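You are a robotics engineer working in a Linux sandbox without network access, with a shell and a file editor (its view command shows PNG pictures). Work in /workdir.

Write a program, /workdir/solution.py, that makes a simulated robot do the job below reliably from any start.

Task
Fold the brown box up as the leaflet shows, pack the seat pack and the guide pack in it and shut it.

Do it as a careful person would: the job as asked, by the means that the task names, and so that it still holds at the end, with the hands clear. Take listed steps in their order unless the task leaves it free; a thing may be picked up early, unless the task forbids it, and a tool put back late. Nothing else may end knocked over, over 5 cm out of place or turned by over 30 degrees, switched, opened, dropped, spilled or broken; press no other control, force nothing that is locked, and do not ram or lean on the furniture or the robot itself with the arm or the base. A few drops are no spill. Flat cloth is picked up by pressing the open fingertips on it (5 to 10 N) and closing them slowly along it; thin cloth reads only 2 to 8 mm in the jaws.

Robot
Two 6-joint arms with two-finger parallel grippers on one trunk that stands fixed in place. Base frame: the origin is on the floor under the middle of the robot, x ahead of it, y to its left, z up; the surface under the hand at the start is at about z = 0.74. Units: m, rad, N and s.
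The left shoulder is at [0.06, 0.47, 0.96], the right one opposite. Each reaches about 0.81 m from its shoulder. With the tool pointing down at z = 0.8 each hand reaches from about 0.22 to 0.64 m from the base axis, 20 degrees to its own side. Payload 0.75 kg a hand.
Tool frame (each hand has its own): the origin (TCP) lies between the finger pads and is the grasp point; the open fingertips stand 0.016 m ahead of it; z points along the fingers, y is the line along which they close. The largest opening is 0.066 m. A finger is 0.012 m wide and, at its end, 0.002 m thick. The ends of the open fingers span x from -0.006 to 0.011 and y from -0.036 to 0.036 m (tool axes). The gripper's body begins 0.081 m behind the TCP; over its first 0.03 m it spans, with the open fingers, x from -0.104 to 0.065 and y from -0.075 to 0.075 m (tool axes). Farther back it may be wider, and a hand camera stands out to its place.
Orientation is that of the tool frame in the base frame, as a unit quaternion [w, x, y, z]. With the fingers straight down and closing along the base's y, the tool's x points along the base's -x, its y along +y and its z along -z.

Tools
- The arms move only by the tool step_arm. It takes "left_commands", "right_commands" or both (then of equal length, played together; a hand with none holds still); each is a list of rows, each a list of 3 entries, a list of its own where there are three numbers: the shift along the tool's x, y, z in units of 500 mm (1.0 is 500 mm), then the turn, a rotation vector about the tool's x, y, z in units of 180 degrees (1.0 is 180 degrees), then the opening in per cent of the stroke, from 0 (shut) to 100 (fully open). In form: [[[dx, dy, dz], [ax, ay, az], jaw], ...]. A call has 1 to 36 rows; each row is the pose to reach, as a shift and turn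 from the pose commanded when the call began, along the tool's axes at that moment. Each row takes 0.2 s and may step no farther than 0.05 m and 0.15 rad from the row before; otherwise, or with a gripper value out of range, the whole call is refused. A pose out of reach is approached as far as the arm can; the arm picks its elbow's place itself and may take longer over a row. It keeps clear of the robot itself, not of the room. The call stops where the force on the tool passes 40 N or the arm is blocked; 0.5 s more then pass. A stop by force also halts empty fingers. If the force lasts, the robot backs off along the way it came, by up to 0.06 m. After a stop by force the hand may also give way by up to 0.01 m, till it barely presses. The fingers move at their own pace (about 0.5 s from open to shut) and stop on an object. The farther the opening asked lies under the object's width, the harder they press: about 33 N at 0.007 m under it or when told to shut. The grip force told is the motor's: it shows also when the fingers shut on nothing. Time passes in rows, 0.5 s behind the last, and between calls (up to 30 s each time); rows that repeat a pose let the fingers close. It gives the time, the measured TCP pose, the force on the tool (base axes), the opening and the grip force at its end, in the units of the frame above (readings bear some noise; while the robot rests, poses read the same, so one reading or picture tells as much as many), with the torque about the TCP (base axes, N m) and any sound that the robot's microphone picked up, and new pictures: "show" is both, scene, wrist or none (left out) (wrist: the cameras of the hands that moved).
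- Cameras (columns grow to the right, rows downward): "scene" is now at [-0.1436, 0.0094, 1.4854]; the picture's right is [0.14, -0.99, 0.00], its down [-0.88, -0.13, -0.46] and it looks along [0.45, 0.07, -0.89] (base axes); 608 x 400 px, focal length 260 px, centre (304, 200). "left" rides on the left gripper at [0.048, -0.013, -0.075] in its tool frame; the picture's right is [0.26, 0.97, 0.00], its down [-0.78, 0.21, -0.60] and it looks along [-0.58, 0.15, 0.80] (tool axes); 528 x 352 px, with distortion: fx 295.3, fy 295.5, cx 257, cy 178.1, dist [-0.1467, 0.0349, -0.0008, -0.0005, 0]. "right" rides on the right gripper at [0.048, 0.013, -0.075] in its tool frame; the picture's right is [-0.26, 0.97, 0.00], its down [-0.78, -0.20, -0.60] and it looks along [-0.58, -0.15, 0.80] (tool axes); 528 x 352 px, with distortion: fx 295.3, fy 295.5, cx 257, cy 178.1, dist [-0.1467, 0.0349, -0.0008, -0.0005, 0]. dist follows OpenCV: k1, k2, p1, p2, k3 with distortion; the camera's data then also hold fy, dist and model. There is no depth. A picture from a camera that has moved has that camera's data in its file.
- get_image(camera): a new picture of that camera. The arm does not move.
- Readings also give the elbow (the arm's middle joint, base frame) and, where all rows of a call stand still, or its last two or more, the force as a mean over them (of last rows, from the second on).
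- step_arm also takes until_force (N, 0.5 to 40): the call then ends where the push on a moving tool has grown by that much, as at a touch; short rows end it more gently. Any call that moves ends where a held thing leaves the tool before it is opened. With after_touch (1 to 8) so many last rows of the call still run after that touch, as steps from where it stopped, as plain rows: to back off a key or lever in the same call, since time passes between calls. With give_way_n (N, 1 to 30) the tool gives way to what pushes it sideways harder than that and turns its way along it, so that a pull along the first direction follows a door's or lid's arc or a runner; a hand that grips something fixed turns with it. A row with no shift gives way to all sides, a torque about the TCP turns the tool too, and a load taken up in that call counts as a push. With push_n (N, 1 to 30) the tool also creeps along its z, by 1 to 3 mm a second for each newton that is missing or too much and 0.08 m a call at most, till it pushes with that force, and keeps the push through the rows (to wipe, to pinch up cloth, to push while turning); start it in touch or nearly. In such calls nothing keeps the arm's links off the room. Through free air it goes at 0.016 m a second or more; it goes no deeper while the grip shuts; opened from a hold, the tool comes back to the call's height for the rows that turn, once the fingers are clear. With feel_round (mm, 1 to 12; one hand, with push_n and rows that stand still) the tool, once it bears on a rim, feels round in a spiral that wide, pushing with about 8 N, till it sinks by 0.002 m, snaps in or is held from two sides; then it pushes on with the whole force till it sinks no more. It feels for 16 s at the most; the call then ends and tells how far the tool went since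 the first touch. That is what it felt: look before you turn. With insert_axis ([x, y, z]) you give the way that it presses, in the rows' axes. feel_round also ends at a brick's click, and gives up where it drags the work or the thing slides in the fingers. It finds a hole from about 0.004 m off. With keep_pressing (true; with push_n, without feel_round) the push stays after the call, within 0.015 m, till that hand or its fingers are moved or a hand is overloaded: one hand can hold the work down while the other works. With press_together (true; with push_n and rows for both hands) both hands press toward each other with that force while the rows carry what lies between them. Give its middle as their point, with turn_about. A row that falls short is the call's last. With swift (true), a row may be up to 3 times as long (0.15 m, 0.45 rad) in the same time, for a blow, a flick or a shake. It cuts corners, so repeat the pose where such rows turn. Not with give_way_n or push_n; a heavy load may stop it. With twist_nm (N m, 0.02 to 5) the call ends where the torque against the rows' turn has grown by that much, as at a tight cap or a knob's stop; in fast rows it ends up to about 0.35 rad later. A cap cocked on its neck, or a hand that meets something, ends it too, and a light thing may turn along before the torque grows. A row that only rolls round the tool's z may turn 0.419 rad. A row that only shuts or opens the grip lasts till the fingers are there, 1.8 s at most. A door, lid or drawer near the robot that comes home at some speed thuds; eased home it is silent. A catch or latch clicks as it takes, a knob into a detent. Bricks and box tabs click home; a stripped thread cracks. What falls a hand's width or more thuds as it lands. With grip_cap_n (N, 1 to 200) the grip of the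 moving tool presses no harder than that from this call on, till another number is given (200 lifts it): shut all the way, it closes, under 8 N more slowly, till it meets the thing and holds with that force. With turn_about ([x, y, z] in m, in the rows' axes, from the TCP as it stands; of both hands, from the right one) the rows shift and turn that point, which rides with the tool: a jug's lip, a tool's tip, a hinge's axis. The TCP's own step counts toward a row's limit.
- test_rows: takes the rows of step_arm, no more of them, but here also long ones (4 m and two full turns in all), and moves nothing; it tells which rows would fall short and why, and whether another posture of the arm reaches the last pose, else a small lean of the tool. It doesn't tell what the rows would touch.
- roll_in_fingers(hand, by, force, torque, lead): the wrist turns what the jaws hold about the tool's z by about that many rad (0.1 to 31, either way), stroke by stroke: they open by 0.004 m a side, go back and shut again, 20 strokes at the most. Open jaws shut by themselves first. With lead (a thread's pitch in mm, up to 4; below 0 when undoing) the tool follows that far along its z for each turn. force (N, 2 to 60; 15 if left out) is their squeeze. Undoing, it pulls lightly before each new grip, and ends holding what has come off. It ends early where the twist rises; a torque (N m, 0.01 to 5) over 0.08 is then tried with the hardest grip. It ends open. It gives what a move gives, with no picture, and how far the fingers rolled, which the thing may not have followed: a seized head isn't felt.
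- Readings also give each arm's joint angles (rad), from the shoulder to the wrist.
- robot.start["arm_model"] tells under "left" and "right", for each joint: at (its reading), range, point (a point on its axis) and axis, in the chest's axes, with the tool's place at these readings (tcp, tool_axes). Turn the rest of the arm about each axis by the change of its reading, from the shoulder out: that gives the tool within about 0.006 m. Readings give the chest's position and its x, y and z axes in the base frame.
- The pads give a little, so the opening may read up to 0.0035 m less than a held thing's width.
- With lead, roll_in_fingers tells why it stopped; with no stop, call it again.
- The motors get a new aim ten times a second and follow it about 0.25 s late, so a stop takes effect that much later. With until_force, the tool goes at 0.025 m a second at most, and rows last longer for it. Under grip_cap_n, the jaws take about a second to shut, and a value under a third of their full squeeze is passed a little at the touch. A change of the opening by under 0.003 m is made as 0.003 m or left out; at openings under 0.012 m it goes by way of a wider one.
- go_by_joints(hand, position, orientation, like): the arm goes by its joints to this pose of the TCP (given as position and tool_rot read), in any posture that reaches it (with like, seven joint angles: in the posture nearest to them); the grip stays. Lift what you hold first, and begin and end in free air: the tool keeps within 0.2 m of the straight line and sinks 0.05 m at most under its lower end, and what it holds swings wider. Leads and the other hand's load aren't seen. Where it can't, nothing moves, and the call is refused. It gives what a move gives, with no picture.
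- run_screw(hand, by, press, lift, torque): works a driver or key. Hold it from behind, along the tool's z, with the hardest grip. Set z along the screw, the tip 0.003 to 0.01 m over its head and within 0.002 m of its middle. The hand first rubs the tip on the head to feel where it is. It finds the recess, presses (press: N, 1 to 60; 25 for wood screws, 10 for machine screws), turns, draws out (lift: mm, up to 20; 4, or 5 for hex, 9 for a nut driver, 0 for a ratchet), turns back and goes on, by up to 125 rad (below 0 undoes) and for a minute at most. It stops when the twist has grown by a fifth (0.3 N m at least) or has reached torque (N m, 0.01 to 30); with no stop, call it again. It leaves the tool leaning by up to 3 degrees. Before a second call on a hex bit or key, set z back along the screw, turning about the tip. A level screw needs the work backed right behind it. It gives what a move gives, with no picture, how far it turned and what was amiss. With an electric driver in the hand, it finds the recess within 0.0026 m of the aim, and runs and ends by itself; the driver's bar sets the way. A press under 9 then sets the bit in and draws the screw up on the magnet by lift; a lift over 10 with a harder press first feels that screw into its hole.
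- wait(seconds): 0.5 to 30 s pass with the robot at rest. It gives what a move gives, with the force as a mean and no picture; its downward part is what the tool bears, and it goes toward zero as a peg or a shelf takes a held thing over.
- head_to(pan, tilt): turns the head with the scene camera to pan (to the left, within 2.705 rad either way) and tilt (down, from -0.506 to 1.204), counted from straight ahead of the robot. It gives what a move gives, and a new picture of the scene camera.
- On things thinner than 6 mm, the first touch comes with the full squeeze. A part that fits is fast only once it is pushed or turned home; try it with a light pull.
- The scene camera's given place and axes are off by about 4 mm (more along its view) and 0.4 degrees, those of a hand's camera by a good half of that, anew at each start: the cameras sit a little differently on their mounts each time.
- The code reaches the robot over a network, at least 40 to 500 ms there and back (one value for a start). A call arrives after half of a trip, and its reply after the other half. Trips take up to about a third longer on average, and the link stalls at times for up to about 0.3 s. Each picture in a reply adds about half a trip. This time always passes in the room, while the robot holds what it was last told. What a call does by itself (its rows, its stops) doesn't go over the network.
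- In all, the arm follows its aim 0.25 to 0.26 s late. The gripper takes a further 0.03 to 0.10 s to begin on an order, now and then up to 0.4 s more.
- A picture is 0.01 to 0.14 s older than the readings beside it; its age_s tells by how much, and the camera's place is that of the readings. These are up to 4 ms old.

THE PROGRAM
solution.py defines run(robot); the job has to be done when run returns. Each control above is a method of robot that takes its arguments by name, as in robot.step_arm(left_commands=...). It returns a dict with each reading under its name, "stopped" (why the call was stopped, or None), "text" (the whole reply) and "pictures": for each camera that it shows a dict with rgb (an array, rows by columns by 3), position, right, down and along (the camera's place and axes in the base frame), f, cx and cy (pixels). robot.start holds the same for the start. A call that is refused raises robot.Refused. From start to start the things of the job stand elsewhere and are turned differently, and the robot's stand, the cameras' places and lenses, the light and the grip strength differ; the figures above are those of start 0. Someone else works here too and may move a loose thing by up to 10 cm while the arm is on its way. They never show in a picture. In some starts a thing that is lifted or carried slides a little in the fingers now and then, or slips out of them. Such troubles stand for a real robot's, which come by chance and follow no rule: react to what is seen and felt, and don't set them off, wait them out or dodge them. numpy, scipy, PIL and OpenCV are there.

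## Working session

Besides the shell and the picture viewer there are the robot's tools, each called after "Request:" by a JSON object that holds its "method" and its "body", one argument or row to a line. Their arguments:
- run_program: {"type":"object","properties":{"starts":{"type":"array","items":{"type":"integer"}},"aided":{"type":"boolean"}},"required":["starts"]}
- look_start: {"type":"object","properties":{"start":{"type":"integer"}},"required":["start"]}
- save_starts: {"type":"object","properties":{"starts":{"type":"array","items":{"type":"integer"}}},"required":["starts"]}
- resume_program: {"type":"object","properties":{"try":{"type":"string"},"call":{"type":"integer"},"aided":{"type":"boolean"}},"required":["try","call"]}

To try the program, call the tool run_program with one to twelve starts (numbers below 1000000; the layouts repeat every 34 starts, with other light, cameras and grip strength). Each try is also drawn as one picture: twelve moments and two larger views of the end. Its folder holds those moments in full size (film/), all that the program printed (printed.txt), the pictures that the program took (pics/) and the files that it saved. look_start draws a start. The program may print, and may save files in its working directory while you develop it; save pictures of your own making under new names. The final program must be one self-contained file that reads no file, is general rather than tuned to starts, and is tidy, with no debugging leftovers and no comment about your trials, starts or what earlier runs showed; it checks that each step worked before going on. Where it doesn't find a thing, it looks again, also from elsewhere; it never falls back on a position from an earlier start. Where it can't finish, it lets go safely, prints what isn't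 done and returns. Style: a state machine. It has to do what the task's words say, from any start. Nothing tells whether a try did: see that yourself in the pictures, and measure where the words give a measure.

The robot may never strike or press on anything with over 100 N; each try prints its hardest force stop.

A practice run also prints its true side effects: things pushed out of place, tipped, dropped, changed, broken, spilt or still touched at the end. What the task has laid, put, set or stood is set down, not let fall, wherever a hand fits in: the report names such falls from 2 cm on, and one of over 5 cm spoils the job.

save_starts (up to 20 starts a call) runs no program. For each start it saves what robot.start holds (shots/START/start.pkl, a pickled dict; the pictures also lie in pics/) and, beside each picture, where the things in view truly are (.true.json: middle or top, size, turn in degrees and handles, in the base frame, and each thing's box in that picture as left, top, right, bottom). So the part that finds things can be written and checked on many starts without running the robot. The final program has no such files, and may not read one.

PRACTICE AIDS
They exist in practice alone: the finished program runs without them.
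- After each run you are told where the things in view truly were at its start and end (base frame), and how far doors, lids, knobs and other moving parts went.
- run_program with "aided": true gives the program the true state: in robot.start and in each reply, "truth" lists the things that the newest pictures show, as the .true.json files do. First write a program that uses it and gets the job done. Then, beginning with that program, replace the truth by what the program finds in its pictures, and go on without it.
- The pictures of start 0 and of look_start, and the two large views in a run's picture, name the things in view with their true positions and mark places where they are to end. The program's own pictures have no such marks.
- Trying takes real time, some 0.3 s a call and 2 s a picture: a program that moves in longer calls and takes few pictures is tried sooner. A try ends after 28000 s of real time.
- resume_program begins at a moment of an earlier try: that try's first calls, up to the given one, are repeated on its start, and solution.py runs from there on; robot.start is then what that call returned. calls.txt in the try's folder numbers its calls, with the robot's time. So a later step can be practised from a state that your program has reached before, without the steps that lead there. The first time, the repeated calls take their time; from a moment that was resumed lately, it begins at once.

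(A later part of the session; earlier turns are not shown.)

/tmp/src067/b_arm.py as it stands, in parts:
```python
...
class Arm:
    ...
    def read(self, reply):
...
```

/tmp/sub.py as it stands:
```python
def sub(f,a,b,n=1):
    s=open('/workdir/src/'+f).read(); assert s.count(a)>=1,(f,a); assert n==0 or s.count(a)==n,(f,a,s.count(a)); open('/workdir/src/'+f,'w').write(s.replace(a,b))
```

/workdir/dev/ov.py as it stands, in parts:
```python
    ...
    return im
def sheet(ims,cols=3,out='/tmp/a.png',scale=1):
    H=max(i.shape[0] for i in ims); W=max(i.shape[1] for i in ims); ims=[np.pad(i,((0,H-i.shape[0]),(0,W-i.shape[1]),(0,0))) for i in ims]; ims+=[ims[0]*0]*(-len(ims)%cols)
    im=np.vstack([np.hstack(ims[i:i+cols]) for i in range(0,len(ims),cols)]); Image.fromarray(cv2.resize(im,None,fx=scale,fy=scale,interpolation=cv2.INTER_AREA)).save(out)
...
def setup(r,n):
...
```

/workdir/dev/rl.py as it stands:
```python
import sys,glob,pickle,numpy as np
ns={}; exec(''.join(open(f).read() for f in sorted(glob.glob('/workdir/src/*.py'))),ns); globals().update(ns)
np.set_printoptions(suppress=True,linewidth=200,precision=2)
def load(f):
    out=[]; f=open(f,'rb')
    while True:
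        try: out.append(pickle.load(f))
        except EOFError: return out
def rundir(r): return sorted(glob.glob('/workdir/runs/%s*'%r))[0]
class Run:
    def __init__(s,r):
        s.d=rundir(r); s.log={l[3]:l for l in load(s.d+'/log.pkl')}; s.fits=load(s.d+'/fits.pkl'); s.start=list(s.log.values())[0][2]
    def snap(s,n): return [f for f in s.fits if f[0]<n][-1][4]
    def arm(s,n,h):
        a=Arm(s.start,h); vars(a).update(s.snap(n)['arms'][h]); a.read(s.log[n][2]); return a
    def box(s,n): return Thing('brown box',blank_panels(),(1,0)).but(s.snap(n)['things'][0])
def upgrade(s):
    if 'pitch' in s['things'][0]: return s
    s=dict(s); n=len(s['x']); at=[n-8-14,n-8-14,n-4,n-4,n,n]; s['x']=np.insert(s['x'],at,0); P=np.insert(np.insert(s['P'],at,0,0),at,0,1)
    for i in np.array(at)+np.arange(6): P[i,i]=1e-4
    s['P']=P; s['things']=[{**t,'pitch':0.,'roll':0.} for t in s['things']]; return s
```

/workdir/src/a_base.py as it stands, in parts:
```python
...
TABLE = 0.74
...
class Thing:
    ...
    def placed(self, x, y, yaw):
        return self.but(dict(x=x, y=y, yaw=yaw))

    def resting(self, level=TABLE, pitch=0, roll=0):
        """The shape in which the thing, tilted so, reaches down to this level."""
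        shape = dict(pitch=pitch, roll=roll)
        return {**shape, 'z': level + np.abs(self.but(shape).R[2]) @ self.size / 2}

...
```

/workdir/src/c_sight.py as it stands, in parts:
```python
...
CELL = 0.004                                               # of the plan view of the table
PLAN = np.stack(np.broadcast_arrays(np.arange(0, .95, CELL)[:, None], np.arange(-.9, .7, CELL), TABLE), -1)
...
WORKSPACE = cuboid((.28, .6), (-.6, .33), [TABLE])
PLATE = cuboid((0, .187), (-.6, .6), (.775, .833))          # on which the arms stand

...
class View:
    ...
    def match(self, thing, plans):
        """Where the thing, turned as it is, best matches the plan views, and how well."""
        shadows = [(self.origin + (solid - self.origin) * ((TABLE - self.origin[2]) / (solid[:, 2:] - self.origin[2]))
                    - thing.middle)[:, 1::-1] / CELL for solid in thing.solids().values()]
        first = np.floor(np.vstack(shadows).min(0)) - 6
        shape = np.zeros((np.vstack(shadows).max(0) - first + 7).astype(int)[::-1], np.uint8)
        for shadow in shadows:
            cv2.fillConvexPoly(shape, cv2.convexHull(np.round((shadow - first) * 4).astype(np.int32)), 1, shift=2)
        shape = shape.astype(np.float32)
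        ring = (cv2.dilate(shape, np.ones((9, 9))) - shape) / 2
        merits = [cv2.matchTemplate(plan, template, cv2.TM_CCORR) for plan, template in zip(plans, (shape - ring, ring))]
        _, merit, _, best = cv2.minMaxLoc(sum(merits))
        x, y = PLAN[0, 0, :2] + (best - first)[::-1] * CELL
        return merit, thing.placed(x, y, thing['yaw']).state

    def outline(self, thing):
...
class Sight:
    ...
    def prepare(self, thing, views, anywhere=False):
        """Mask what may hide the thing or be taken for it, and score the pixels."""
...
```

```bash
cd /workdir && cat src/e_bench.py
```

```text
# ---------------------------------------------------------------- skills

class Bench:
    """The robot at its table: finding things, going to them, gripping them and moving the box about."""

    def __init__(self, robot):
        self.rig = Rig(robot)
        self.left, self.right = self.hands = self.rig.hands[LEFT], self.rig.hands[RIGHT]
        self.box = Thing('brown box', blank_panels(), (1, 0))
        self.packs = [pack('seat pack', 78, 42, 24, (-1, -2)), pack('guide pack', 60, 46, 20, (2, 3))]
        self.sight, self.stowed = Sight(self.rig.hands, [self.box] + self.packs), set()

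    # Looking

    def see(self, thing, *hands, shift=.002, turn=1., creases=(), yaws=(0,)):
        """Fit a thing, near where it was, to new pictures from the head and these hands."""
        views = [self.rig.look(camera) for camera in [SCENE] + [hand.name for hand in hands]]
        self.sight.loosen(thing, shift, turn, creases)
        guesses = [{**shape, 'yaw': thing['yaw'] + yaw} for yaw in yaws for shape in thing.shapes]
        if shift > .01:
            guesses = self.sight.search(thing, views[0], guesses)[:5]
        if not self.sight.fit(thing, views, guesses, SUPPORT if thing is self.box or self.in_box(thing) else .7):
            self.sight.known.discard(thing)
            raise Trouble('the %s is not where it was' % thing.name)
        self.sight.known.add(thing)

    def find(self, thing):
        """Search the whole table for a thing, from the head and, failing that, from elsewhere.
        It takes two cameras to tell a thing's shapes apart."""
        for camera, pan in ((SCENE, None), (SCENE, .25), (SCENE, -.25), (LEFT, 0), (RIGHT, None)):
            if pan is not None:
                self.rig.call('head_to', pan=pan, tilt=1.1)
                self.sight.remount(SCENE)
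            cameras = [camera, SCENE if camera == LEFT else LEFT][:len(thing.shapes)]
            for hand in self.hands:
                if hand.name in cameras:
                    self.watch(hand)
            if self.sight.locate(thing, [self.rig.look(name) for name in cameras]):
                return
        raise Trouble('the %s is not to be seen' % thing.name)

    def survey(self, shift=.005, turn=3., **options):
        """Take both hands off the box and measure it with all three cameras."""
        for hand in self.hands:
            self.watch(hand)
        self.see(self.box, *self.hands, shift=shift, turn=turn, **options)

    # Going about

    def headroom(self, hand):
        """The height at which a hand passes over all that stands up on its side of the box."""
        corners = np.vstack([self.box.but(shape).corners() for shape in self.box.shapes])
        if hand is self.left:
            corners = corners[self.box.local(corners)[:, 1] > -75]
        return max(corners[:, 2].max(), TABLE + .02) + .045

    def travel(self, hand, p, R, jaw=100, **options):
        hand.travel(p, R, jaw, self.headroom(hand), **options)

    def park(self, hand):
        """Out of the head's view."""
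        hand.jump(np.array([.3, hand.side * .42, 1.]), leaning(-hand.side * 30, 0))

    def watch(self, hand):
        """Clear of the box, with the hand's camera on it."""
        y = hand.side * np.clip(hand.side * self.box['y'] + .32, .15, .45)
        p = np.array([.34, y, .94])
        if norm(hand.aim()[0] - p) > .02:
            self.travel(hand, p, leaning(-hand.side * 75, 0))

    def approach(self, hand, thing, plan, jaw, back=.04, **options):
        """Go to just short of a planned pose and look again. Gives the pose as it is planned now."""
        p, R = plan()
        self.travel(hand, p - R[:, 2] * back, R, jaw, **options)
        self.see(thing, hand)
        p, R = plan()
        return hand.path().to(p - R[:, 2] * back * .75, R), p

    def press(self, hand, plan, force):
        """Press both open fingertips down. On flat card that tells how high they truly are."""
        path, p = self.approach(hand, self.box, plan, 100)
        path.to(p + Z * .012).to(p, step=.005).to(force=-Z * force).stay(1).play()
        miss = hand.pose()[0][2] - p[2]
        if abs(miss) > .008:
            raise Trouble('the %s fingertips are not on the card' % hand.name)
        if p[2] < TABLE + .01:
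            self.sight.touch(hand, miss)
            hand.goal = hand.q

    def lift(self, hand, height=.07):
        hand.path().to(*hand.pose()).by(Z * .01, step=.005).by(Z * (height - .01)).play()

    def grip(self, hand, thing, plan, width, jaw=45, back=.04, cap=25):
        path, p = self.approach(hand, thing, plan, jaw, back, grip_cap_n=cap)
        path.to(p, step=.01).stay(7, jaw=0).play()
        self.check_grip(hand, width)

    def check_grip(self, hand, width):
        if not width[0] < hand.width < width[1]:
            raise Trouble('the %s hand reads a width of %.1f mm' % (hand.name, hand.width))

    def release(self, hand, jaw=35, back=.05):
        hand.path().to().stay(3, jaw).back(back, step=.012).play()

    # Moving the box

    def on_floor(self, u, v, azimuth, tilt):
        """A plan for fingertips on the card, in the box's own axes."""
        return lambda: (self.box.at(u, v, 1 + 5.7 * abs(sind(tilt))), self.box.R @ leaning(azimuth, tilt))

    def lies_at(self, place, tolerance=1.):
        box = self.box
        miss = box['x'] - place[0], box['y'] - place[1], wrap(box['yaw'] - place[2], 180)
        return (np.abs(miss) < np.array([.01, .02, 5]) * tolerance).all()

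    def slide(self, place, tolerance=1.):
        """Drag the box to a place (x, y, yaw) with the right hand's fingertips."""
        box, hand = self.box, self.right
        for _ in range(4):
            if self.lies_at(place, tolerance):
                return
            goal, v = box.placed(*place), -10 if box['side+'] > 45 else CENTROID
            plans = [self.on_floor(0, v, azimuth, tilt) for tilt in (10, 0, 20, 30) for azimuth in (90, 0, 180, 270)]
            plan = max(plans, key=lambda plan: min(hand.margin([plan(), box.carried(plan(), goal)]), .25))
            self.press(hand, plan, 15)
            for _ in range(3):
                self.drag(hand, goal)
                if self.lies_at(place, .7 * tolerance) or hand.margin([box.carried(hand.pose(), goal)]) < .15:
                    break
            self.lift(hand)
            self.see(box, hand, shift=.004, turn=2)
        if not self.lies_at(place, 2 * tolerance):
            raise Trouble('the box does not slide to its place')

    def drag(self, hand, goal):
        """Card follows a turn of the fingertips only while it slides, so they go to and fro as they turn."""
        box, (p0, R0), down = self.box, hand.pose(), hand.force[:3]
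        shift, turn = box.carried((p0, R0), goal)[0] - p0, wrap(goal['yaw'] - box['yaw'], 180)
        strokes = int(max(abs(turn) / 18 - norm(shift) / .15 + .8, 0))
        path, across = hand.path(), unit(R0[:, 0] * [1, 1, 0])
        across *= -np.sign((spin(Z, turn / 2) @ across) @ [.5, 1, 0])
        for k in steps(0, 1, 1 / (norm(shift) / .01 + 14 * strokes + 2)):
            p = p0 + shift * k + spin(Z, turn * k) @ across * .035 * (1 - cosd(360 * strokes * k))
            path.add(p, spin(Z, turn * k) @ R0, force=down + .35 * norm(down) * (p - path.p) / (norm(p - path.p) + .001))
        path.stay(1).play()
        hand.path().to(*hand.pose(), force=down).stay(1).play()
        box.follow((p0, R0), hand.pose())
        self.see(box, shift=.02, turn=3 + abs(turn) / 2, yaws=-turn * steps(-.1, 1, 6 / max(abs(turn), 6)))

    def clamp(self, hand, u, tilt):
        """Grip the double front wall from above."""
        def plan():
            return self.box.at(u, 68.2, 22 + 5.5 * abs(sind(tilt))), self.box.R @ leaning(0, tilt)
        self.grip(hand, self.box, plan, (6.5, 11), jaw=50, cap=200)

    def steer(self, hand, place):
        """Take the clamped box to a place and hold it down there."""
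        box, start = self.box, hand.pose()
        hand.path().to(*box.carried(hand.aim(), box.placed(*place)), step=.012, turn=.06).to(force=-Z * 6).stay(1).play()
        box.follow(start, hand.pose())
        self.check_grip(hand, (6.5, 11))

    # Moving the packs

    def other_pack(self, item):
        return self.packs[item is self.packs[0]]

    def in_box(self, item):
        return np.abs(self.box.local(item.middle)[:2]).max() < 70

    def elbow_room(self, item):
        """How far (mm) the other pack is from the faces by which this one is gripped."""
        other = self.other_pack(item)
        faces = np.array([item.at(0, side * item.size[1] * 500) for side in (1, -1)])
        return min(norm(np.maximum(np.abs(place) - other.size * 500, 0)) for place in other.local(faces))

    def free_spot(self, item):
        """The pack as it would lie near by, clear of the box and of the other pack."""
        other = self.other_pack(item)
        spots = [item.placed(x, y, 90).but(item.resting()) for y in (.25, .28) for x in np.arange(.33, .5, .02)]
        return max(spots, key=lambda spot: 10 * min(norm(spot.middle - other.middle), .1)
                   - norm(spot.middle - item.middle))

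    def set_aside(self, item, height):
        spot = self.free_spot(item)
        self.carry(item, lambda: spot, height)
        self.see(item, self.left)

    @staticmethod
    def on_pack(item, azimuth, tilt, roll):
        """The pose of fingertips that grip a pack across its width."""
        return item.at(0, 0, 7 - item.size[2] * 500), item.R @ leaning(azimuth, tilt) @ spin(X, roll)

    def best_grip(self, item, place):
        """How to take a pack and how to hold it at its new place, if there is a way."""
        hand, ways = self.left, []
        for azimuth, tilt, roll, flip in itertools.product((0, 180), range(-36, 55, 9), (0, 9, -9), (0, 180)):
            grips = (azimuth, tilt, roll), (azimuth + flip, tilt, 0)
            take, put = self.on_pack(item, *grips[0]), self.on_pack(place, *grips[1])
            lean, slant = np.degrees(np.arcsin(take[1][2, :2]))
            if -55 < lean < 40 and abs(slant) < 25:
                poses = take, put, (take[0] + Z * .06, take[1])
                room = min(.3, *(hand.margin([pose]) for pose in poses))
                twist = hand.solve(*take)[0][5] - hand.solve(*put)[0][5]
                ways.append((room > .02, room - abs(lean) / 600 - abs(tilt) / 2000 - abs(roll) / 100 - abs(twist) / 100, grips))
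        possible, _, grips = max(ways, default=(False, 0, None))
        return grips if possible and (item in self.stowed or self.elbow_room(item) > 15) else None

    def draw(self, item):
        """Drag a pack by its top toward free room. One that lies on its side falls flat."""
        hand, box = self.left, self.box
        shift = ((box if self.in_box(item) else self.free_spot(item)).middle - item.middle) * [1, 1, 0]
        if item.R[2, 2] < .5:
            shift = item.R[:, 2] * np.sign(item.R[:, 2] @ shift) * [1, 1, 0]
        shift *= min(.06 / norm(shift), 1)
        away = item.middle - hand.chain.shoulder

        def pose(tilt):
            top = item.middle + Z * (np.min(item.size / 2 / np.maximum(np.abs(item.R[2]), 1e-3)) + .0057 * sind(tilt))
            return top, leaning(np.degrees(np.arctan2(away[1], away[0])), tilt)
        tilt = max((0, 45, 60), key=lambda tilt: min(hand.margin([pose(tilt)]), .1) - tilt / 1e3)
        path, p = self.approach(hand, item, lambda: pose(tilt), 15)
        path.to(p, step=.008).to(force=-Z * 9).stay(1)
        path.by(shift, force=3 * unit(shift) - Z * 9, step=.008).stay(1).play()
        self.lift(hand)
        self.upset(item)
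        self.survey(shift=.02, turn=5)
        self.find(item)

    def upset(self, item):
        """The pack may now lie anywhere: flat, leaning, on end, on its side or on top of a wall."""
        item.shapes = [item.resting(TABLE, pitch) for pitch in (0, 30, -30, 55, -55, 90)]
        item.shapes += [item.resting(TABLE, roll=90), item.resting(TABLE + .046)]
        self.sight.known.discard(item)

    def carry(self, item, goal, height):
        """Pick a pack up, lift it by this height and set it down where goal() has it."""
        hand, width = self.left, item.size[1] * 1e3
        widths = width - 5, width + 3
        for _ in range(3):
            if not self.best_grip(item, goal()):
                self.draw(item)
        if not self.best_grip(item, goal()):
            raise Trouble('the %s cannot be gripped' % item.name)
        take, put = self.best_grip(item, goal())
        self.grip(hand, item, lambda: self.on_pack(item, *take), widths, jaw=opening(width + 18), back=.06, cap=15)
        self.upset(item)
        self.stowed.discard(item)
        origin = self.on_pack(item, *take)
        level = max(origin[0][2], self.on_pack(goal(), *put)[0][2]) + height
        try:
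            self.hover(hand, *self.on_pack(goal(), *put), level)
            self.check_grip(hand, widths)
            self.see(self.box, hand)
            self.set_down(hand, *self.on_pack(goal(), *put), widths)
        except Trouble:
            if widths[0] < hand.width < widths[1]:
                self.hover(hand, *origin, level)
                self.set_down(hand, *origin, widths)
            raise
        self.sight.lay(item, goal().state)

    def hover(self, hand, p, R, level):
        """Carry a pack straight up, and at that level to over a pose."""
        path = hand.path()
        path.to(np.r_[path.p[:2], level], step=.008)
        path.swing(np.r_[(path.p + p)[:2] / 2, level], R, 0).to(np.r_[p[:2], level]).play(laden=True)

    def set_down(self, hand, p, R, widths):
        path = hand.path()
        path.to(np.r_[p[:2], path.p[2]], R).to(p, step=.006).to(force=-Z * 3).stay(2).play(laden=True)
        self.check_grip(hand, widths)
        hand.path().to().stay(3, opening(widths[1] + 6)).by(Z * .075, step=.012).play()
```

```bash
cd /workdir && sed -n 1,260p src/f_job.py
```

```text
# ---------------------------------------------------------------- the folds

# Views of the blank: the hand's roll, the azimuth and size of its tilt, the camera's distance.
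VIEWS = [(0, 56, -10, .27), (56, 56, -15, .26), (110, 56, 0, .24), (60, 140, 15, .22),
         (20, -20, 10, .22), (150, 56, 10, .22), (90, 56, 5, .2)]
# Curling the inner wall over: lean, gap, height and lead of the jaws, force inward and down.
CURL = [(58, 64, 31, 0, 4, 0), (58, 52, 25, 0, 4, 2), (47, 46, 21, 0, 5, 3), (35, 42, 18, 0, 6, 4),
        (29, 37, 15, 1, 6, 4), (22, 27, 13, 2, 6, 4), (14, 20, 13, 3, 5, 4), (3, 13, 13, 3, 3, 3), (0, 9, 13, 2, 2, 2)]
# Tries at a flat side: how far the hand dips toward the side's edge, and its squeeze.
PINCHES = [(2.3, 10.5), (3.3, 12), (2.3, 13), (1.3, 12)]
RETRIES = 5                                                # of any one state
BEND = 112
ROLL = 'front', 'top', 'inner'
LATCHED = dict(zip(ROLL, (90, 88, 92)))
SPRUNG = [dict(zip(ROLL, angles)) for angles in ((20, 3, 58), (45, 5, 58), (52, 40, 70))]
AFTER_LATCH = 'seat_front', 'crease_back', 'fold_lid', 'pack'
PACKING = .37, .03, 0
ON_CARD = 1, 4                                             # widths that the jaws read on one thickness
STEPS = {'look': 'finding the things', 'raise_sides': 'raising the sides', 'fold_ears': 'folding the ears in',
         'latch_front': 'latching the front wall', 'crease_back': 'raising the back wall',
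         'fold_lid': "folding the lid's wings and flap", 'pack': 'packing the packs', 'shut': 'shutting the lid'}


class Pinch:
    """Raising a side with one hand: one fingertip holds the floor down at a depth inside the
    crease, while the other pushes on the side's edge and the hand tips over. It is worked out
    in the plane across the crease."""

    HEIGHT = 43

    def __init__(self, box, end, dip):
        self.out, self.axis = box.R @ X * end, box.R @ Y * -end
        self.origin, self.R = box.at(end * 81.5, -20), box.R @ leaning(90, 0)
        self.angle = box['side' + END[end]]
        self.tip = -dip if self.angle < 10 else -1
        self.depth = min(63 - self.edge(self.angle)[0], self.HEIGHT - 2)
        self.wide = min(68, self.edge(self.angle)[0] + self.depth + 7)

    def edge(self, angle):
        return self.HEIGHT * polar(angle) + 1.5 * polar(angle - 90)

    def inner(self, tip):
        return np.array([-self.depth, 1 + 2 * sind(max(tip, 0))])

    def contact(self, angle, tip):
        """How far up the outer finger the side's edge lies."""
        return (self.edge(angle) - self.inner(tip)) @ polar(tip + 90)

    def gap(self, angle, tip):
        if angle - tip < 85:
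            return (self.edge(angle) - self.inner(tip)) @ polar(tip) - .079 * max(self.contact(angle, tip), 0)
        return (1.5 - polar(angle - 90) @ self.inner(tip)) / (polar(angle - 90) @ polar(tip))

    def row(self, tip, gap, down=0., push=0., lead=0., up=0.):
        out, height = self.inner(tip) + gap / 2 * polar(tip)
        moment = np.cross(self.out * gap / 2e3 * cosd(tip), Z * down)
        return (self.origin + (self.out * out + Z * (height + up)) * 1e-3, spin(self.axis, tip) @ self.R,
                opening(gap - lead), np.r_[-Z * down - self.out * push, moment])

    def course(self, goal):
        """Tips of the hand and angles of the side: first with the edge sticking to the outer
        finger, then with it sliding up that finger."""
        course, angle = [(self.tip, self.angle)], self.angle
        for tip in steps(self.tip, 36, 2.15):
            angles = np.arange(angle, tip + 90, .25)
            angle = min(angles, key=lambda a: abs(self.contact(a, tip) - self.contact(*course[0][::-1])))
            course.append((tip, angle))
            if angle >= goal:
                return course, []
        return course, [(tip, a) for a in steps(angle, goal, 5)] if angle - tip > 36 else []


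class Job(Bench):
    """The state machine. Each state checks its own work and gives the name of the next."""

    def look(self):
        for hand in self.hands:
            self.park(hand)
        for thing in [self.box] + self.packs:
            if thing not in self.sight.known:
                self.find(thing)
        return self.pending

    def calibrate(self):
        """Learn the joints' offsets and the cameras' mounts from several views of the flat blank."""
        for hand in self.hands:
            for roll, azimuth, tilt, distance in VIEWS:
                R = spin(np.r_[polar(-hand.side * azimuth - 90), 0], tilt) @ leaning(-hand.side * roll, 0)
                camera, along = R @ [.045, -hand.side * .013, -.092], R @ unit([-.5, hand.side * .13, .86])
                p = self.box.at(0, -30) - along * distance - camera
                while hand.reach_of(p, R) > .53:
                    p = p + unit((hand.chain.shoulder - p) * [1, 1, 0]) * .015
                hand.path().to(np.maximum(p, [.29, -1, 0]), R, step=.03).play(free=True)
                self.see(self.box, hand, shift=0, turn=0)
            self.park(hand)
        return 'clear_table'

    def clear_table(self):
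        """Move packs that lie where the box is to be folded."""
        for item in self.packs:
            self.see(item, shift=.005, turn=3)
        for item in sorted(self.packs, key=self.elbow_room, reverse=True):
            if item['y'] < .21 or self.elbow_room(item) < 25:
                self.set_aside(item, .03)
        self.park(self.left)
        return 'turn_blank'

    def turn_blank(self):
        """Bring the blank's front wall round to the left, where the table leaves most room for that."""
        box = self.box
        if abs(wrap(box['yaw'], 180)) > 70:
            room = self.sight.clearance(self.rig.look(SCENE), box)
            usable = (PLAN[..., 0] > .36) & (PLAN[..., 0] < .48) & (PLAN[..., 1] > -.52) & (PLAN[..., 1] < -.15)
            spot = PLAN[usable][np.argmax(np.minimum(room, .26)[usable] + .02 * PLAN[usable][:, 1])]
            for yaw in np.linspace(wrap(box['yaw'], 180), 0, 4):
                self.slide((*(spot + spin(Z, yaw) @ Y * -CENTROID * 1e-3)[:2], yaw), 2)
        return 'raise_sides'

    def raise_sides(self):
        """A raised side is seen nearly edge on, so its angle is then taken from how card springs back."""
        box = self.box
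        for end, sign in END.items():
            for dip, squeeze in PINCHES * 3:
                if box['side' + sign] > 76:
                    break
                self.slide((.4, -.11, 0), 1.5)
                self.pinch(end, dip, squeeze)
            else:
                raise Trouble('a side does not stay up')
            rest = {'side' + sign: 85, 'front ear' + sign: -4, 'back ear' + sign: -4}
            box.state.update(rest)
            self.sight.loosen(box, creases=dict(zip(rest, (1, 3, 3))))
        return 'fold_ears'

    def pinch(self, end, dip, squeeze):
        """One stroke at a side. The last bends it far over and holds it, for card springs back."""
        hand, box, name = self.right, self.box, 'side' + END[end]

        def plan():
            pinch = Pinch(box, end, dip)
            return pinch.row(pinch.tip, pinch.wide)[:2]
        last, down = box[name] > 45, 17
        most, cap = (4, 8) if box[name] > 5 else (7, squeeze)
        path, p = self.approach(hand, box, plan, opening(Pinch(box, end, dip).wide), .03 + .043 * sind(box[name]), grip_cap_n=cap)
        pinch = Pinch(box, end, dip)
        path.to(p + Z * .01, jaw=opening(pinch.wide), step=.008).to(p, step=.005)
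        path.through(pinch.row(pinch.tip, pinch.wide, down * k) for k in (.3, .6, 1, 1)).play()
        pinch.origin[2] += hand.pose()[0][2] - p[2]
        down += np.clip(19 - hand.load[2], 0, 7)
        box.shapes = [{name: angle} for angle in np.arange(max(box[name], 0), 100, 20)]

        def row(tip, angle, share=1.):
            push = min(most, max(4, most - (tip - 10) / 2.5)) * np.clip((45 - angle + tip) / 20, 0, 1)
            return pinch.row(tip, pinch.gap(angle, tip), down, push * share, np.clip((60 - angle + tip) / 3, 1, 16) * share)
        sticking, sliding = pinch.course(141 if last else 115)
        hand.path().add(*pinch.row(pinch.tip, pinch.wide - 3, down)).through(
            row(*sticking[0], share) for share in (0, .3, .8, 1, 1, 1)).play()
        for part, force in ((sticking[:8], cap), (sticking[8:], 8), (sliding, 13)):
            if part:
                hand.path().through(row(*point) for point in part).play(grip_cap_n=force)
        if last:
            self.rig.wait(30)
        tip = sticking[-1][0]
        path = hand.path().through(pinch.row(tip, gap, down * .6) for gap in steps(hand.width + 2, 68, 4))
        path.through(pinch.row(tip, 68, down * k, up=up) for k, up in ((.6, 0), (.3, 0), (0, 3), (0, 12), (0, 30), (0, 50)))
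        path.by(Z * .03).to(R=pinch.R).play()
        ears = {edge + ' ear' + END[end]: 5 for edge in ('front', 'back')}
        self.see(box, hand, shift=.02, turn=4, creases=ears)

    def crease(self, name, spot, grip, top, jaw, back, others):
        """Grip a panel by its faces, bend it far over, hold it there and bring it to where it will stay."""
        hand, box, rest = self.right, self.box, .59 * top

        def pose(angles):
            bent = box.but(angles)
            return bent.at(*spot, on=name), bent.frame(name)[0] @ grip
        self.grip(hand, box, lambda: pose({}), ON_CARD, jaw, back)
        box.shapes = [{name: angle} for angle in np.linspace(box[name], rest, 4)]
        hand.path().through(pose({name: angle, **others(angle)}) for angle in steps(box[name], top, 6.5)).stay(1).play()
        self.check_grip(hand, ON_CARD)
        self.rig.wait(10)
        bent = {name: top, **others(top)}
        end = box.but({name: rest})
        hand.path().through(pose({key: bent[key] + (end[key] - bent[key]) * k for key in bent})
                            for k in steps(0, 1, 7 / (top - rest))).play()
        self.check_grip(hand, ON_CARD)
        self.release(hand, 32, max(back, .05))
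        box.state[name], box.shapes = rest, [{}]

    def fold_ears(self):
        box = self.box
        self.slide((.39, -.19, 0))
        self.watch(self.right)
        self.press(self.left, self.on_floor(0, 151, 90, -37), 12)
        for edge, toward in (('front', 1), ('back', -1)):
            for end in (1, -1):
                name, side = edge + ' ear' + END[end], 'side' + END[end]
                if box[name] < 75:
                    self.crease(name, (end * 108.5, toward * 100), axes(-end * X, end * toward * Y), 146, 70, .035,
                                lambda angle: {side: min(84, box[side])})
                    self.sight.loosen(box, creases={name: 3, side: 3})
        self.lift(self.left)
        self.watch(self.left)
        return 'crease_front'

    def tip_over(self, hand, toward, angle, lean, seconds):
        """Tip the box by its side toward the front or the back, so that the table bends what lies there."""
        box, grip = self.box, spin(Z, toward * lean) @ axes(X, toward * Y)
        self.grip(hand, box, lambda: (box.at(-99, toward * 46, on='side-'), box.frame('side-')[0] @ grip), ON_CARD)
        box.shapes = [{'front' if toward > 0 else 'back': angle * share} for share in (0, .2, .4)]
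        (p, R), pivot = hand.aim(), box.at(0, toward * 71.6)

        def row(tip):
            turn = spin(box.R @ X, -toward * tip)
            return pivot + turn @ (p - pivot) + Z * min(.004, tip * 3e-4), turn @ R
        hand.path().through(row(tip) for tip in steps(0, angle, 5)).play(laden=True)
        self.rig.wait(seconds)
        hand.path().through(row(tip) for tip in steps(angle, 0, 5)).play(laden=True)
        self.release(hand)

    def crease_front(self):
        """Lift the front wall off the table, so that a finger gets under its edge."""
        box = self.box
        self.slide((.385, -.04, 0))
        self.watch(self.right)
        if box['front'] < 9:
            self.tip_over(self.left, 1, 62, 0, 4)
            self.survey(creases={'top': 1.5, 'inner': 1.5})
        if box['front'] < 7:
            raise Trouble('the front wall lies flat')
        return 'crease_inner'

    def crease_inner(self):
        """Bend the inner wall alone, with the front wall down on the table. Else the wall's top takes
        most of the bend, and the tabs jam on the floor before they reach their slots."""
        hand, box = self.left, self.box

        def pose(front, inner):
            bent = box.but(dict(front=front, top=0, inner=inner))
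            return bent.at(-25, 148, on='inner'), bent.frame('inner')[0] @ axes(-Y, -X)
        if box['top'] + box['inner'] < 45:
            front = box['front'] / 3
            inner = max(48 - front, box['inner'] + 2 * front)
            self.grip(hand, box, lambda: pose(front, inner), ON_CARD, jaw=55)
            box.shapes = [dict(front=20, top=3, inner=angle) for angle in (0, 20, 40, 60)]
            path = hand.path()
            for k in steps(0, 1, .07):
                path.add(*pose(front * max(1 - 4 * k, 0), inner + (BEND - inner) * k), force=-Z * min(20 * k, 5))
            path.stay(1).play()
            self.check_grip(hand, ON_CARD)
            self.rig.wait(2)
            hand.path().through(pose(*k) for k in steps([0, BEND], [18, 60], 6)).play()
            self.release(hand)
            self.survey(creases={'front': 5})
        if box['top'] + box['inner'] < 45:
            raise Trouble('the inner wall has sprung back')
        return 'roll_front'
```

```bash
cd /workdir && sed -n 261,490p src/f_job.py; cat /tmp/v.py; cat /tmp/drop.py
```

```text
    def roll_front(self):
        """The outer finger pushes the front wall up, and the inner one curls the inner wall over and down."""
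        hand, box = self.left, self.box
        self.press(self.right, self.on_floor(-20, -12, -90, -25), 16)

        def row(tip, lean, gap, lead, force):
            roll = np.interp(lean, [0, 30], [30, 0])
            v, w = tip - polar(-lean) * gap / 2 + polar(90 - lean) * 5.5 * sind(roll)
            return (box.at(-30, 71.6 + v, w), box.R @ spin(X, -lean) @ leaning(0, roll), opening(gap - lead),
                    box.R @ np.r_[0, force])

        def upright(angle, out=0):
            tip = 50 * polar(angle) + 1.5 * polar(angle - 90) - np.interp(angle, [30, 70], [11, 19]) * polar(max(angle, 50))
            return row(np.maximum(tip + [out, 0], [0, 4]), np.interp(angle, [55, 90], [40, 58]), 64, 0,
                       polar(angle + 90) * np.interp(angle, [first + 5, 90], [0, 4]))

        def curl(lean, gap, height, lead, inward, down):
            return row([1.5, height], lean, gap, lead, [-inward, -down])
        first = min(box['front'], 66) - 5
        path, _ = self.approach(hand, box, lambda: upright(first, 8)[:2], 100, .06, grip_cap_n=200)
        box.shapes = SPRUNG + [LATCHED]
        path.to(*upright(first, 8)[:3], step=.01).through(upright(first, out) for out in (4, 0))
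        path.through(upright(angle) for angle in steps(first, 90, 4)).play()
        for part in (CURL[:4], CURL[3:]):
            path = hand.path().through(curl(*k) for pair in zip(part, part[1:]) for k in np.linspace(*pair, 6)[1:])
            path.stay(1).play()
            if hand.pose()[0][2] - path.p[2] > .013:
                raise Trouble('the fingers do not get down the front wall')
        self.check_grip(hand, (7, 15))
        box.state.update(front=90, top=56, inner=118)
        return 'latch_front'

    def latch_front(self):
        """One hand keeps the double wall together and draws it down, while the other presses
        on its top till the tabs click."""
        holder, presser, box = self.left, self.right, self.box
        holder.path().to(*holder.pose(), 0, -Z * 5).stay(3).play(grip_cap_n=7)
        self.lift(presser, .02)
        R = box.R @ spin(Y, 6) @ spin(X, 25) @ leaning(-65, 0)
        presser.path().to(box.at(55, -15, 70), R, 0).to(box.at(55, 60, 70)).play(grip_cap_n=10)
        box.shapes = [{}]
        try:
            self.see(box, presser, shift=.004, turn=2, creases={'front': 1, 'top': 6, 'inner': 8})
        finally:
            box.shapes = SPRUNG[1:] + [LATCHED]
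        p, push, clicks = box.at(55, 66.5, 47.5), box.R @ [0, .25, -1], self.rig.clicks
        lead = presser.track([(p + Z * .005, R)] * 6, chunk=2) * [1, 1, 0]
        presser.path().to(p + lead).stay(1).play()
        presser.path().to(force=push * 12).stay(3).to(force=push * 18).stay(3).play()
        for force in range(24, 32):
            if self.rig.clicks == clicks:
                presser.path().to(force=push * force).stay(1).play()
                holder.path().to(*holder.pose(), force=-Z * (force - 10)).stay(4).play(grip_cap_n=5)
        self.rig.wait(5)
        presser.path().to(force=push * 10).play()
        holder.path().to(*holder.pose()).play()
        self.release(holder, 50)
        presser.path().to(*presser.pose()).by(Z * .02, step=.007).to(box.at(55, -40, 100)).play()
        self.survey()
        if box['front'] < 80 or not self.rig.clicks:
            raise Trouble('the front wall has not latched')
        box.state.update(LATCHED)
        self.sight.loosen(box, creases=dict.fromkeys(ROLL, 1))
        return 'seat_front'

    def seat_front(self):
        """Press the wall's top flat, which takes the tabs to the bottom of their slots."""
        self.press(self.left, lambda: (self.box.at(0, 67, 45.5), self.box.R @ leaning(-90, -8)), 26)
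        self.rig.wait(20)
        self.lift(self.left)
        self.watch(self.left)
        return 'crease_back'

    def crease_back(self):
        box = self.box
        if box['back'] < 25:
            self.slide((.385, -.055, 2), 1.5)
            self.tip_over(self.right, -1, 78, 26, 15)
            self.survey(creases={'lid': 4})
        if box['back'] < 20:
            raise Trouble('the back wall lies flat')
        return 'fold_lid'

    def fold_lid(self):
        """The lid's wings and flap, with the box turned so that the right hand gets round each.
        The flap is bent less: by springing back against the front wall it keeps the lid shut."""
        box = self.box
        self.clamp(self.left, -30, 30)
        for end, yaw, raised in ((1, -10, 60), (-1, 20, 45)):
            name = 'wing' + END[end]
            if box[name] < 80:
                self.steer(self.left, (.385, -.09, yaw))
                self.crease(name, (end * 103, -219), spin(Z, end * 24) @ axes(Y, -X), 146, 45, .095,
                            lambda angle: {'back': np.interp(angle, [0, 40], [box['back'], raised])})
                self.check_crease(name, 76)
        if box['flap'] < 68:
            self.steer(self.left, (.385, -.11, 0))
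            self.crease('flap', (0, -267), axes(Y, -X), 134, 45, .05,
                        lambda angle: {'back': np.interp(angle, [0, 144], [box['back'], 14])})
            box.state['back'] = 28
            self.check_crease('flap', 68)
        self.steer(self.left, PACKING)
        self.release(self.left, 50)
        return 'pack'

    def check_crease(self, name, least):
        self.watch(self.right)
        self.see(self.box, *self.hands, creases={name: 8, 'back': 7, 'lid': 3})
        if self.box[name] < least:
            raise Trouble('the %s has sprung back' % name)

    def pack(self):
        """A pack that has slipped is taken up again wherever it lies, even in the box."""
        box = self.box
        for item, u in zip(self.packs, (-31, 31)):
            def goal():
                return item.placed(*box.at(u, -4)[:2], box['yaw'] + 90).but(item.resting(TABLE + CARD))
            if item not in self.stowed or not self.packed(item, u):
                self.watch(self.left)
                self.see(box, self.left, shift=.004, turn=2)
                self.see(item, shift=.005, turn=3)
                if item.R[2, 2] < cosd(15):
                    self.set_aside(item, .06)
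                self.carry(item, goal, .059)
                self.stowed.add(item)
                self.watch(self.left)
                self.sight.fit(item, [self.rig.look(camera) for camera in (SCENE, LEFT)])
            if not self.packed(item, u):
                raise Trouble('the %s does not lie in its place' % item.name)
        return 'shut'

    def packed(self, item, u):
        """Whether a pack lies in its half of the box, clear of where the wings and the flap go."""
        across, along, _ = (self.box.local(item.corners()) * [np.sign(u), 1, 1]).T
        return -3 < across.min() and across.max() < 70 and -65 < along.min() and along.max() < 50

    def on_lid(self, wall, angle, radius=115):
        """The pose of fingertips that push on the lid."""
        bent = self.box.but({'back': wall, 'lid': angle})
        R = bent.R @ leaning(90, 90 - np.interp(wall + angle, [20, 60, 90, 180], [22, 15, 15, 55]))
        return bent.at(0, -114.5 - radius, -1.5 - 5.5 * abs(bent.frame('lid')[0][:, 2] @ R[:, 0]), 'lid'), R

    def shut(self):
        """Press the lid home and keep it there until its creases have given."""
        hand, box = self.right, self.box
        if box['back'] + box['lid'] < 160:
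            self.tuck()
        else:
            self.approach(hand, box, lambda: self.on_lid(90, 78), 100)[0].to(*self.on_lid(90, 78)).play()
        box.shapes = [dict(back=wall, lid=angle) for wall, angle in ((87, 94), (86, 88), (85, 74), (52, 55))]
        hand.path().through(self.on_lid(90, angle) for angle in steps(78, 93, 1.5)).to(force=-Z * 4).stay(2).play()
        if self.left.pose()[0][2] < TABLE + .05:
            self.left.path().by(box.R @ Y * .02, step=.005).back(.05).play()
        self.rig.wait(30)
        self.rig.wait(30)
        hand.path().to(*hand.pose()).by(Z * .012, step=.002).by(Z * .06, step=.01).play()
        self.rig.wait(5)
        self.survey(creases={'flap': 5})
        if box['back'] + box['lid'] < 175.5:
            raise Trouble('the lid is not shut')
        return 'done'

    def tuck(self):
        """The right hand swings the lid over; the left holds the box and then pushes the flap in."""
        front, back, box = self.left, self.right, self.box
        self.press(front, lambda: (box.at(0, 63.5, 51), box.R @ leaning(90, -45)), 12)
        height = max(box.local(front.pose()[0])[2] + 3.5, 53)
        wall, angle = box['back'], np.clip(box['lid'], 0, 60)
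        path, p = self.approach(back, box, lambda: self.on_lid(wall - 5, angle, 125), 100)
        box.shapes = [dict(back=wall, lid=angle), dict(back=52, lid=max(angle, 25)), dict(back=52, lid=max(angle, 45))]
        path.to(p).through(self.on_lid(k, angle, np.interp(k, [wall, wall + 30], [125, 115])) for k in steps(wall, 90, 4.5))
        path.through(self.on_lid(90, k) for k in steps(angle, 62, 3)).play()
        if norm(back.pose()[0] - path.p) > .012:
            back.path().through(self.on_lid(90, k) for k in steps(50, angle, 6)).play()
            raise Trouble('the wings do not go in')
        front.path().to(*front.pose()).to(box.at(0, 82, height), step=.005).play()
        lead = back.track([self.on_lid(90, k) for k in (64, 66, 68, 70, 71, 72)], chunk=2)
        front.track([(box.at(0, v, height), front.aim()[1]) for v in (76, 71, 66, 62, 60, 60)], chunk=2)
        back.track([self.on_lid(90, k) for k in (73.5, 75, 76.5, 78)], lead, chunk=4)
        if back.pose()[0][2] - self.on_lid(90, 78)[0][2] > .005:
            raise Trouble('the flap does not go in')
        front.path().to(box.at(0, 82, height), step=.008).to(box.at(0, 82, 30)).to(box.at(0, 78, 30)).play()

    def recover(self):
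        """Let go and take stock. The failed state then starts afresh from what is seen."""
        self.let_go()
        if self.pending != 'calibrate':
            with contextlib.suppress(Trouble):
                self.survey(shift=.02, turn=5)
        else:
            self.sight.known.discard(self.box)
        if self.pending in ('clear_table', 'pack'):
            for item in self.packs:
                self.upset(item)
        if self.pending in ('roll_front', 'latch_front') or self.pending in AFTER_LATCH and self.box['front'] < 70:
            self.pending = 'crease_front'
        return 'look'

    def let_go(self):
        for hand in self.hands:
            if hand.pose()[0][2] < .92:
                with contextlib.suppress(Trouble):
                    self.release(hand, max(hand.jaw, 50))
                with contextlib.suppress(Trouble):
                    self.lift(hand, max(.92 - hand.pose()[0][2], .02))

    def run(self, state='look'):
        self.pending, failures, done = 'calibrate', collections.Counter(), set()
        while state != 'done':
            if state not in ('look', 'recover'):
                self.pending = state
            try:
                last, state = state, getattr(self, state)()
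                done.add(last)
            except Trouble as trouble:
                print('%s: %s' % (state, trouble))
                failures[state] += 1
                if failures[state] > RETRIES:
                    self.let_go()
                    print('Not done: %s.' % ', '.join(text for name, text in STEPS.items() if name not in done))
                    return
                state = 'recover'


def run(robot):
    Job(robot).run()
src=open('/workdir/dev/ov.py').read(); exec(src[:src.index("if __name__")])
def upset(item): item.shapes=[item.resting(TABLE,p) for p in (0,30,-30,55,-55,90)]+[item.resting(TABLE,roll=90),item.resting(TABLE+.046)]
def test(r,n,k,drop):
    S,t,views,g,tb=setup(r,n); t=S.things[k]; old=t.middle; upset(t); S.known.discard(t)
    for d in drop: S.known.discard(S.things[d])
    ok=S.locate(t,views); return '%d %.2f %s %d %d'%(ok,S.last['support'],((t.middle-old)*1e3).round(),t['pitch'],t['roll'])
print(test(Run('069_start7'),440,1,[]))
for run in ['067_start%d'%s for s in (1,3,4,5,6,7,8,9,11,13,15)]+['066_start%d'%s for s in (2,20,23)]:
    r=Run(run); n=[f[0] for f in r.fits if f[1]=='guide pack'][-1]; n=[f[0] for f in r.fits if f[0]>n][0]
    print(run,'seat',test(r,n,1,[2]),'| guide',test(r,n,2,[]))

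hover0=Job.hover
def hover(self,hand,p,R,z):
    box=self.box; name='seat' if hand.width<43.5 else 'guide'
    if not(DROPS and DROPS[0][0]==name and abs(box.local(p)[1]+4)<2 and box.local(hand.pose()[0])[1]>DROPS[0][1]-45): return hover0(self,hand,p,R,z)
    v=DROPS.pop(0)[1]; path=hand.path()
    path.to(np.r_[path.p[:2],z],step=.008); n=len(path.rows)
    path.swing(np.r_[(path.p+p)[:2]/2,z],R,0).to(np.r_[p[:2],z]).stay(2)
    path.rows[n:]=[(p,R,100 if box.local(p)[1]<v+45 else 0,f) for p,R,j,f in path.rows[n:]]
    path.play(); self.rig.look(SCENE)
    t=self.rig.robot.T[name+' pack']; print('DROP',name,v,box.local(np.array(t['centre'])).round(),{k:t.get(k) for k in ('yaw','tilt')})
Job.hover=hover
```

```bash
cd /workdir && cat > /tmp/e.py <<'EOF'
exec(open('/workdir/dev/sub.py').read())
sub('c_sight.py','''        merits = [cv2.matchTemplate(plan, template, cv2.TM_CCORR) for plan, template in zip(plans, (shape - ring, ring))]
        _, merit, _, best = cv2.minMaxLoc(sum(merits))
        x, y = PLAN[0, 0, :2] + (best - first)[::-1] * CELL
        return merit, thing.placed(x, y, thing['yaw']).state
''','''        merits = sum(cv2.matchTemplate(*pair, cv2.TM_CCORR) for pair in zip(plans, (shape - ring, ring)))
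        places = PLAN[:merits.shape[0], :merits.shape[1], :2] - first[::-1] * CELL
        merits[((places < AREA[0]) | (places > AREA[1])).any(2)] = -np.inf
        best = np.unravel_index(merits.argmax(), merits.shape)
        return merits[best], thing.placed(*places[best], thing['yaw']).state
''')
sub('c_sight.py','''PLATE = cuboid''','''AREA = (.22, -.6), (.72, .43)                              # in which a thing's middle is sought
PLATE = cuboid''')
EOF
python3 /tmp/e.py && python3 dev/build.py final && time python3 /tmp/v.py
```

```text
built
1 0.93 [-0. -0. -1.] 0 0
067_start1 seat 1 0.94 [ 2. -1. -1.] 0 0 | guide 1 0.78 [ 0.  3. -2.] 0 0
067_start3 seat 1 0.99 [-1.  0. -1.] 0 0 | guide 1 1.00 [-0. -0. -1.] 0 0
067_start4 seat 1 0.97 [ 2. -0. -1.] 0 0 | guide 1 0.76 [ 268. -111.   26.] 20 -10
067_start5 seat 1 0.99 [ 1. -1. -1.] 0 0 | guide 1 0.97 [ 1.  0. -1.] 0 0
067_start6 seat 1 1.00 [ 2. -0. -1.] 0 0 | guide 1 0.94 [-0.  2.  0.] 0 0
067_start7 seat 1 1.00 [ 1. -0. -1.] 0 0 | guide 1 0.98 [-0.  0. -1.] 0 0
067_start8 seat 1 0.98 [ 2. -0. -1.] 0 0 | guide 1 0.98 [-1. -0. -1.] 0 0
067_start9 seat 1 0.95 [ 0. -0. -1.] 0 0 | guide 1 0.98 [ 0.  1. -0.] 0 0
067_start11 seat 1 0.91 [ 1. -0. -1.] 0 0 | guide 1 0.95 [ 1. -0. -1.] 0 0
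067_start13 seat 1 0.84 [ 2. -0. -1.] 0 0 | guide 1 0.86 [ 3.  2. -0.] 0 0
067_start15 seat 1 0.88 [-0. -0. -1.] 0 0 | guide 1 0.86 [-2.  0. -2.] 0 0
066_start2 seat 1 0.95 [ 3. -0. -1.] 0 0 | guide 1 0.97 [ 0.  3. -1.] 0 0
066_start20 seat 1 1.00 [ 1. -0. -1.] 0 0 | guide 1 0.89 [ 0. -0. -2.] 0 0
066_start23 seat 1 0.93 [ 2.  0. -1.] 0 0 | guide 1 0.96 [-3.  2. -1.] 0 0
real	0m13.884s
user	0m13.934s
sys	0m0.258s
```

```bash
cd /workdir && cat dev/ov.py && cat > /tmp/v2.py <<'EOF'
src=open('/workdir/dev/ov.py').read(); exec(src[:src.index("if __name__")])
def upset(item): item.shapes=[item.resting(TABLE,p) for p in (0,30,-30,55,-55,90)]+[item.resting(TABLE,roll=90),item.resting(TABLE+.046)]
r=Run('067_start4'); n=[f[0] for f in r.fits if f[1]=='guide pack'][-1]; n=[f[0] for f in r.fits if f[0]>n][0]
S,t,views,g,tb=setup(r,n); t=S.things[2]; print(t.middle); upset(t); S.known.discard(t)
S.prepare(t,views,True)
ims=[]
for v in views:
    a=np.clip(v.score*127+127,0,255).astype(np.uint8); l=np.clip(v.light,0,255).astype(np.uint8); tone=np.clip((2*v.warmth+3*v.green)*50+100,0,255).astype(np.uint8)
    ims.append(np.hstack([cv2.resize(x,(600,400)) for x in (l,tone,a)]))
cv2.imwrite('/tmp/a.png',np.vstack(ims)); print(n,[v.camera for v in views])
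EOF
python3 /tmp/v2.py
```

```text
"""ov.py RUN CALL...: redo the fits that ended at these calls and draw them"""
import sys,os
exec(open('/workdir/dev/rl.py').read())
from PIL import Image
def overlay(view,thing):
    s=view.score; base=np.dstack([view.light]*3)*.7; base[...,0]+=np.maximum(s,0)*70; base[...,1]+=np.maximum(-s,0)*50; base[...,2]+=(s==0)*70
    im=np.clip(base,0,255).astype(np.uint8).copy(); o,P,px,n=view.outline(thing)
    if len(P)>3:
        miss,clear,known=view.edges(px,n,3)
        for p,m,c,k in zip(px,miss,clear,known): cv2.circle(im,tuple(np.round(p*16).astype(int).tolist()),16,(255,255,0) if c>.3 and abs(m)<2 else (255,0,255) if k else (0,0,0),-1,cv2.LINE_AA,4)
    return im
def sheet(ims,cols=3,out='/tmp/a.png',scale=1):
    H=max(i.shape[0] for i in ims); W=max(i.shape[1] for i in ims); ims=[np.pad(i,((0,H-i.shape[0]),(0,W-i.shape[1]),(0,0))) for i in ims]; ims+=[ims[0]*0]*(-len(ims)%cols)
    im=np.vstack([np.hstack(ims[i:i+cols]) for i in range(0,len(ims),cols)]); Image.fromarray(cv2.resize(im,None,fx=scale,fy=scale,interpolation=cv2.INTER_AREA)).save(out)
def balance(r,c):
    if os.environ.get('NOWB'): return np.ones(3)
    B=vars(r).setdefault('B',{})
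    if c not in B:
        p=dict([l[2]['pictures'][c] for l in r.log.values() if l[0]=='get_image' and c in l[2]['pictures']][0]); p['rgb']=cv2.imdecode(p['rgb'],1); B[c]=View(c,p).balance
    return B[c]
def setup(r,n):
    _,name,cams,guesses,snap,tb=[f for f in r.fits if f[0]==n][-1]
    snap=upgrade(snap); arms={h:Arm(r.start,h) for h in HANDS}; last=[r.log[k][2] for k in sorted(r.log) if k<=n and 'left_position' in r.log[k][2]][-1]
    for h,a in arms.items(): vars(a).update(snap['arms'][h]); a.read(last)
    things=[Thing('brown box',blank_panels(),(1,0)),pack('seat pack',78,42,24,(-1,-2)),pack('guide pack',60,46,20,eval(os.environ.get('TINT','(2,3)')))]
    S=Sight(arms,things); S.x,S.P=snap['x'].copy(),snap['P'].copy(); S.known={t for t in things if t.name in snap['known']}
    for t,st in zip(things,snap['things']): t.state=dict(st)
    views=[]
    for i,c in enumerate(cams):
        p=dict(r.log[n-len(cams)+1+i][2]['pictures'][c]); p['rgb']=cv2.imdecode(p['rgb'],1); views.append(View(c,p,arms.get(c),balance(r,c)))
    return S,[t for t in things if t.name==name][0],views,guesses,tb
if __name__=='__main__':
    ims=[]
    for a in sys.argv[1:]:
        if not a.isdigit(): r=Run(a); continue
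        S,t,views,guesses,tb=setup(r,int(a)); ok=S.fit(t,views,guesses,0); print(a,S.last['support'],S.last['count'],{k:round(v,3) for k,v in t.state.items() if abs(v)>.01})
        ims+=[overlay(v,t) for v in views]
    sheet(ims,2 if len(ims) in(2,4) else 3,scale=1 if len(ims)<5 else .8)
[0.4  0.02 0.75]
345 ['scene', 'left']
```

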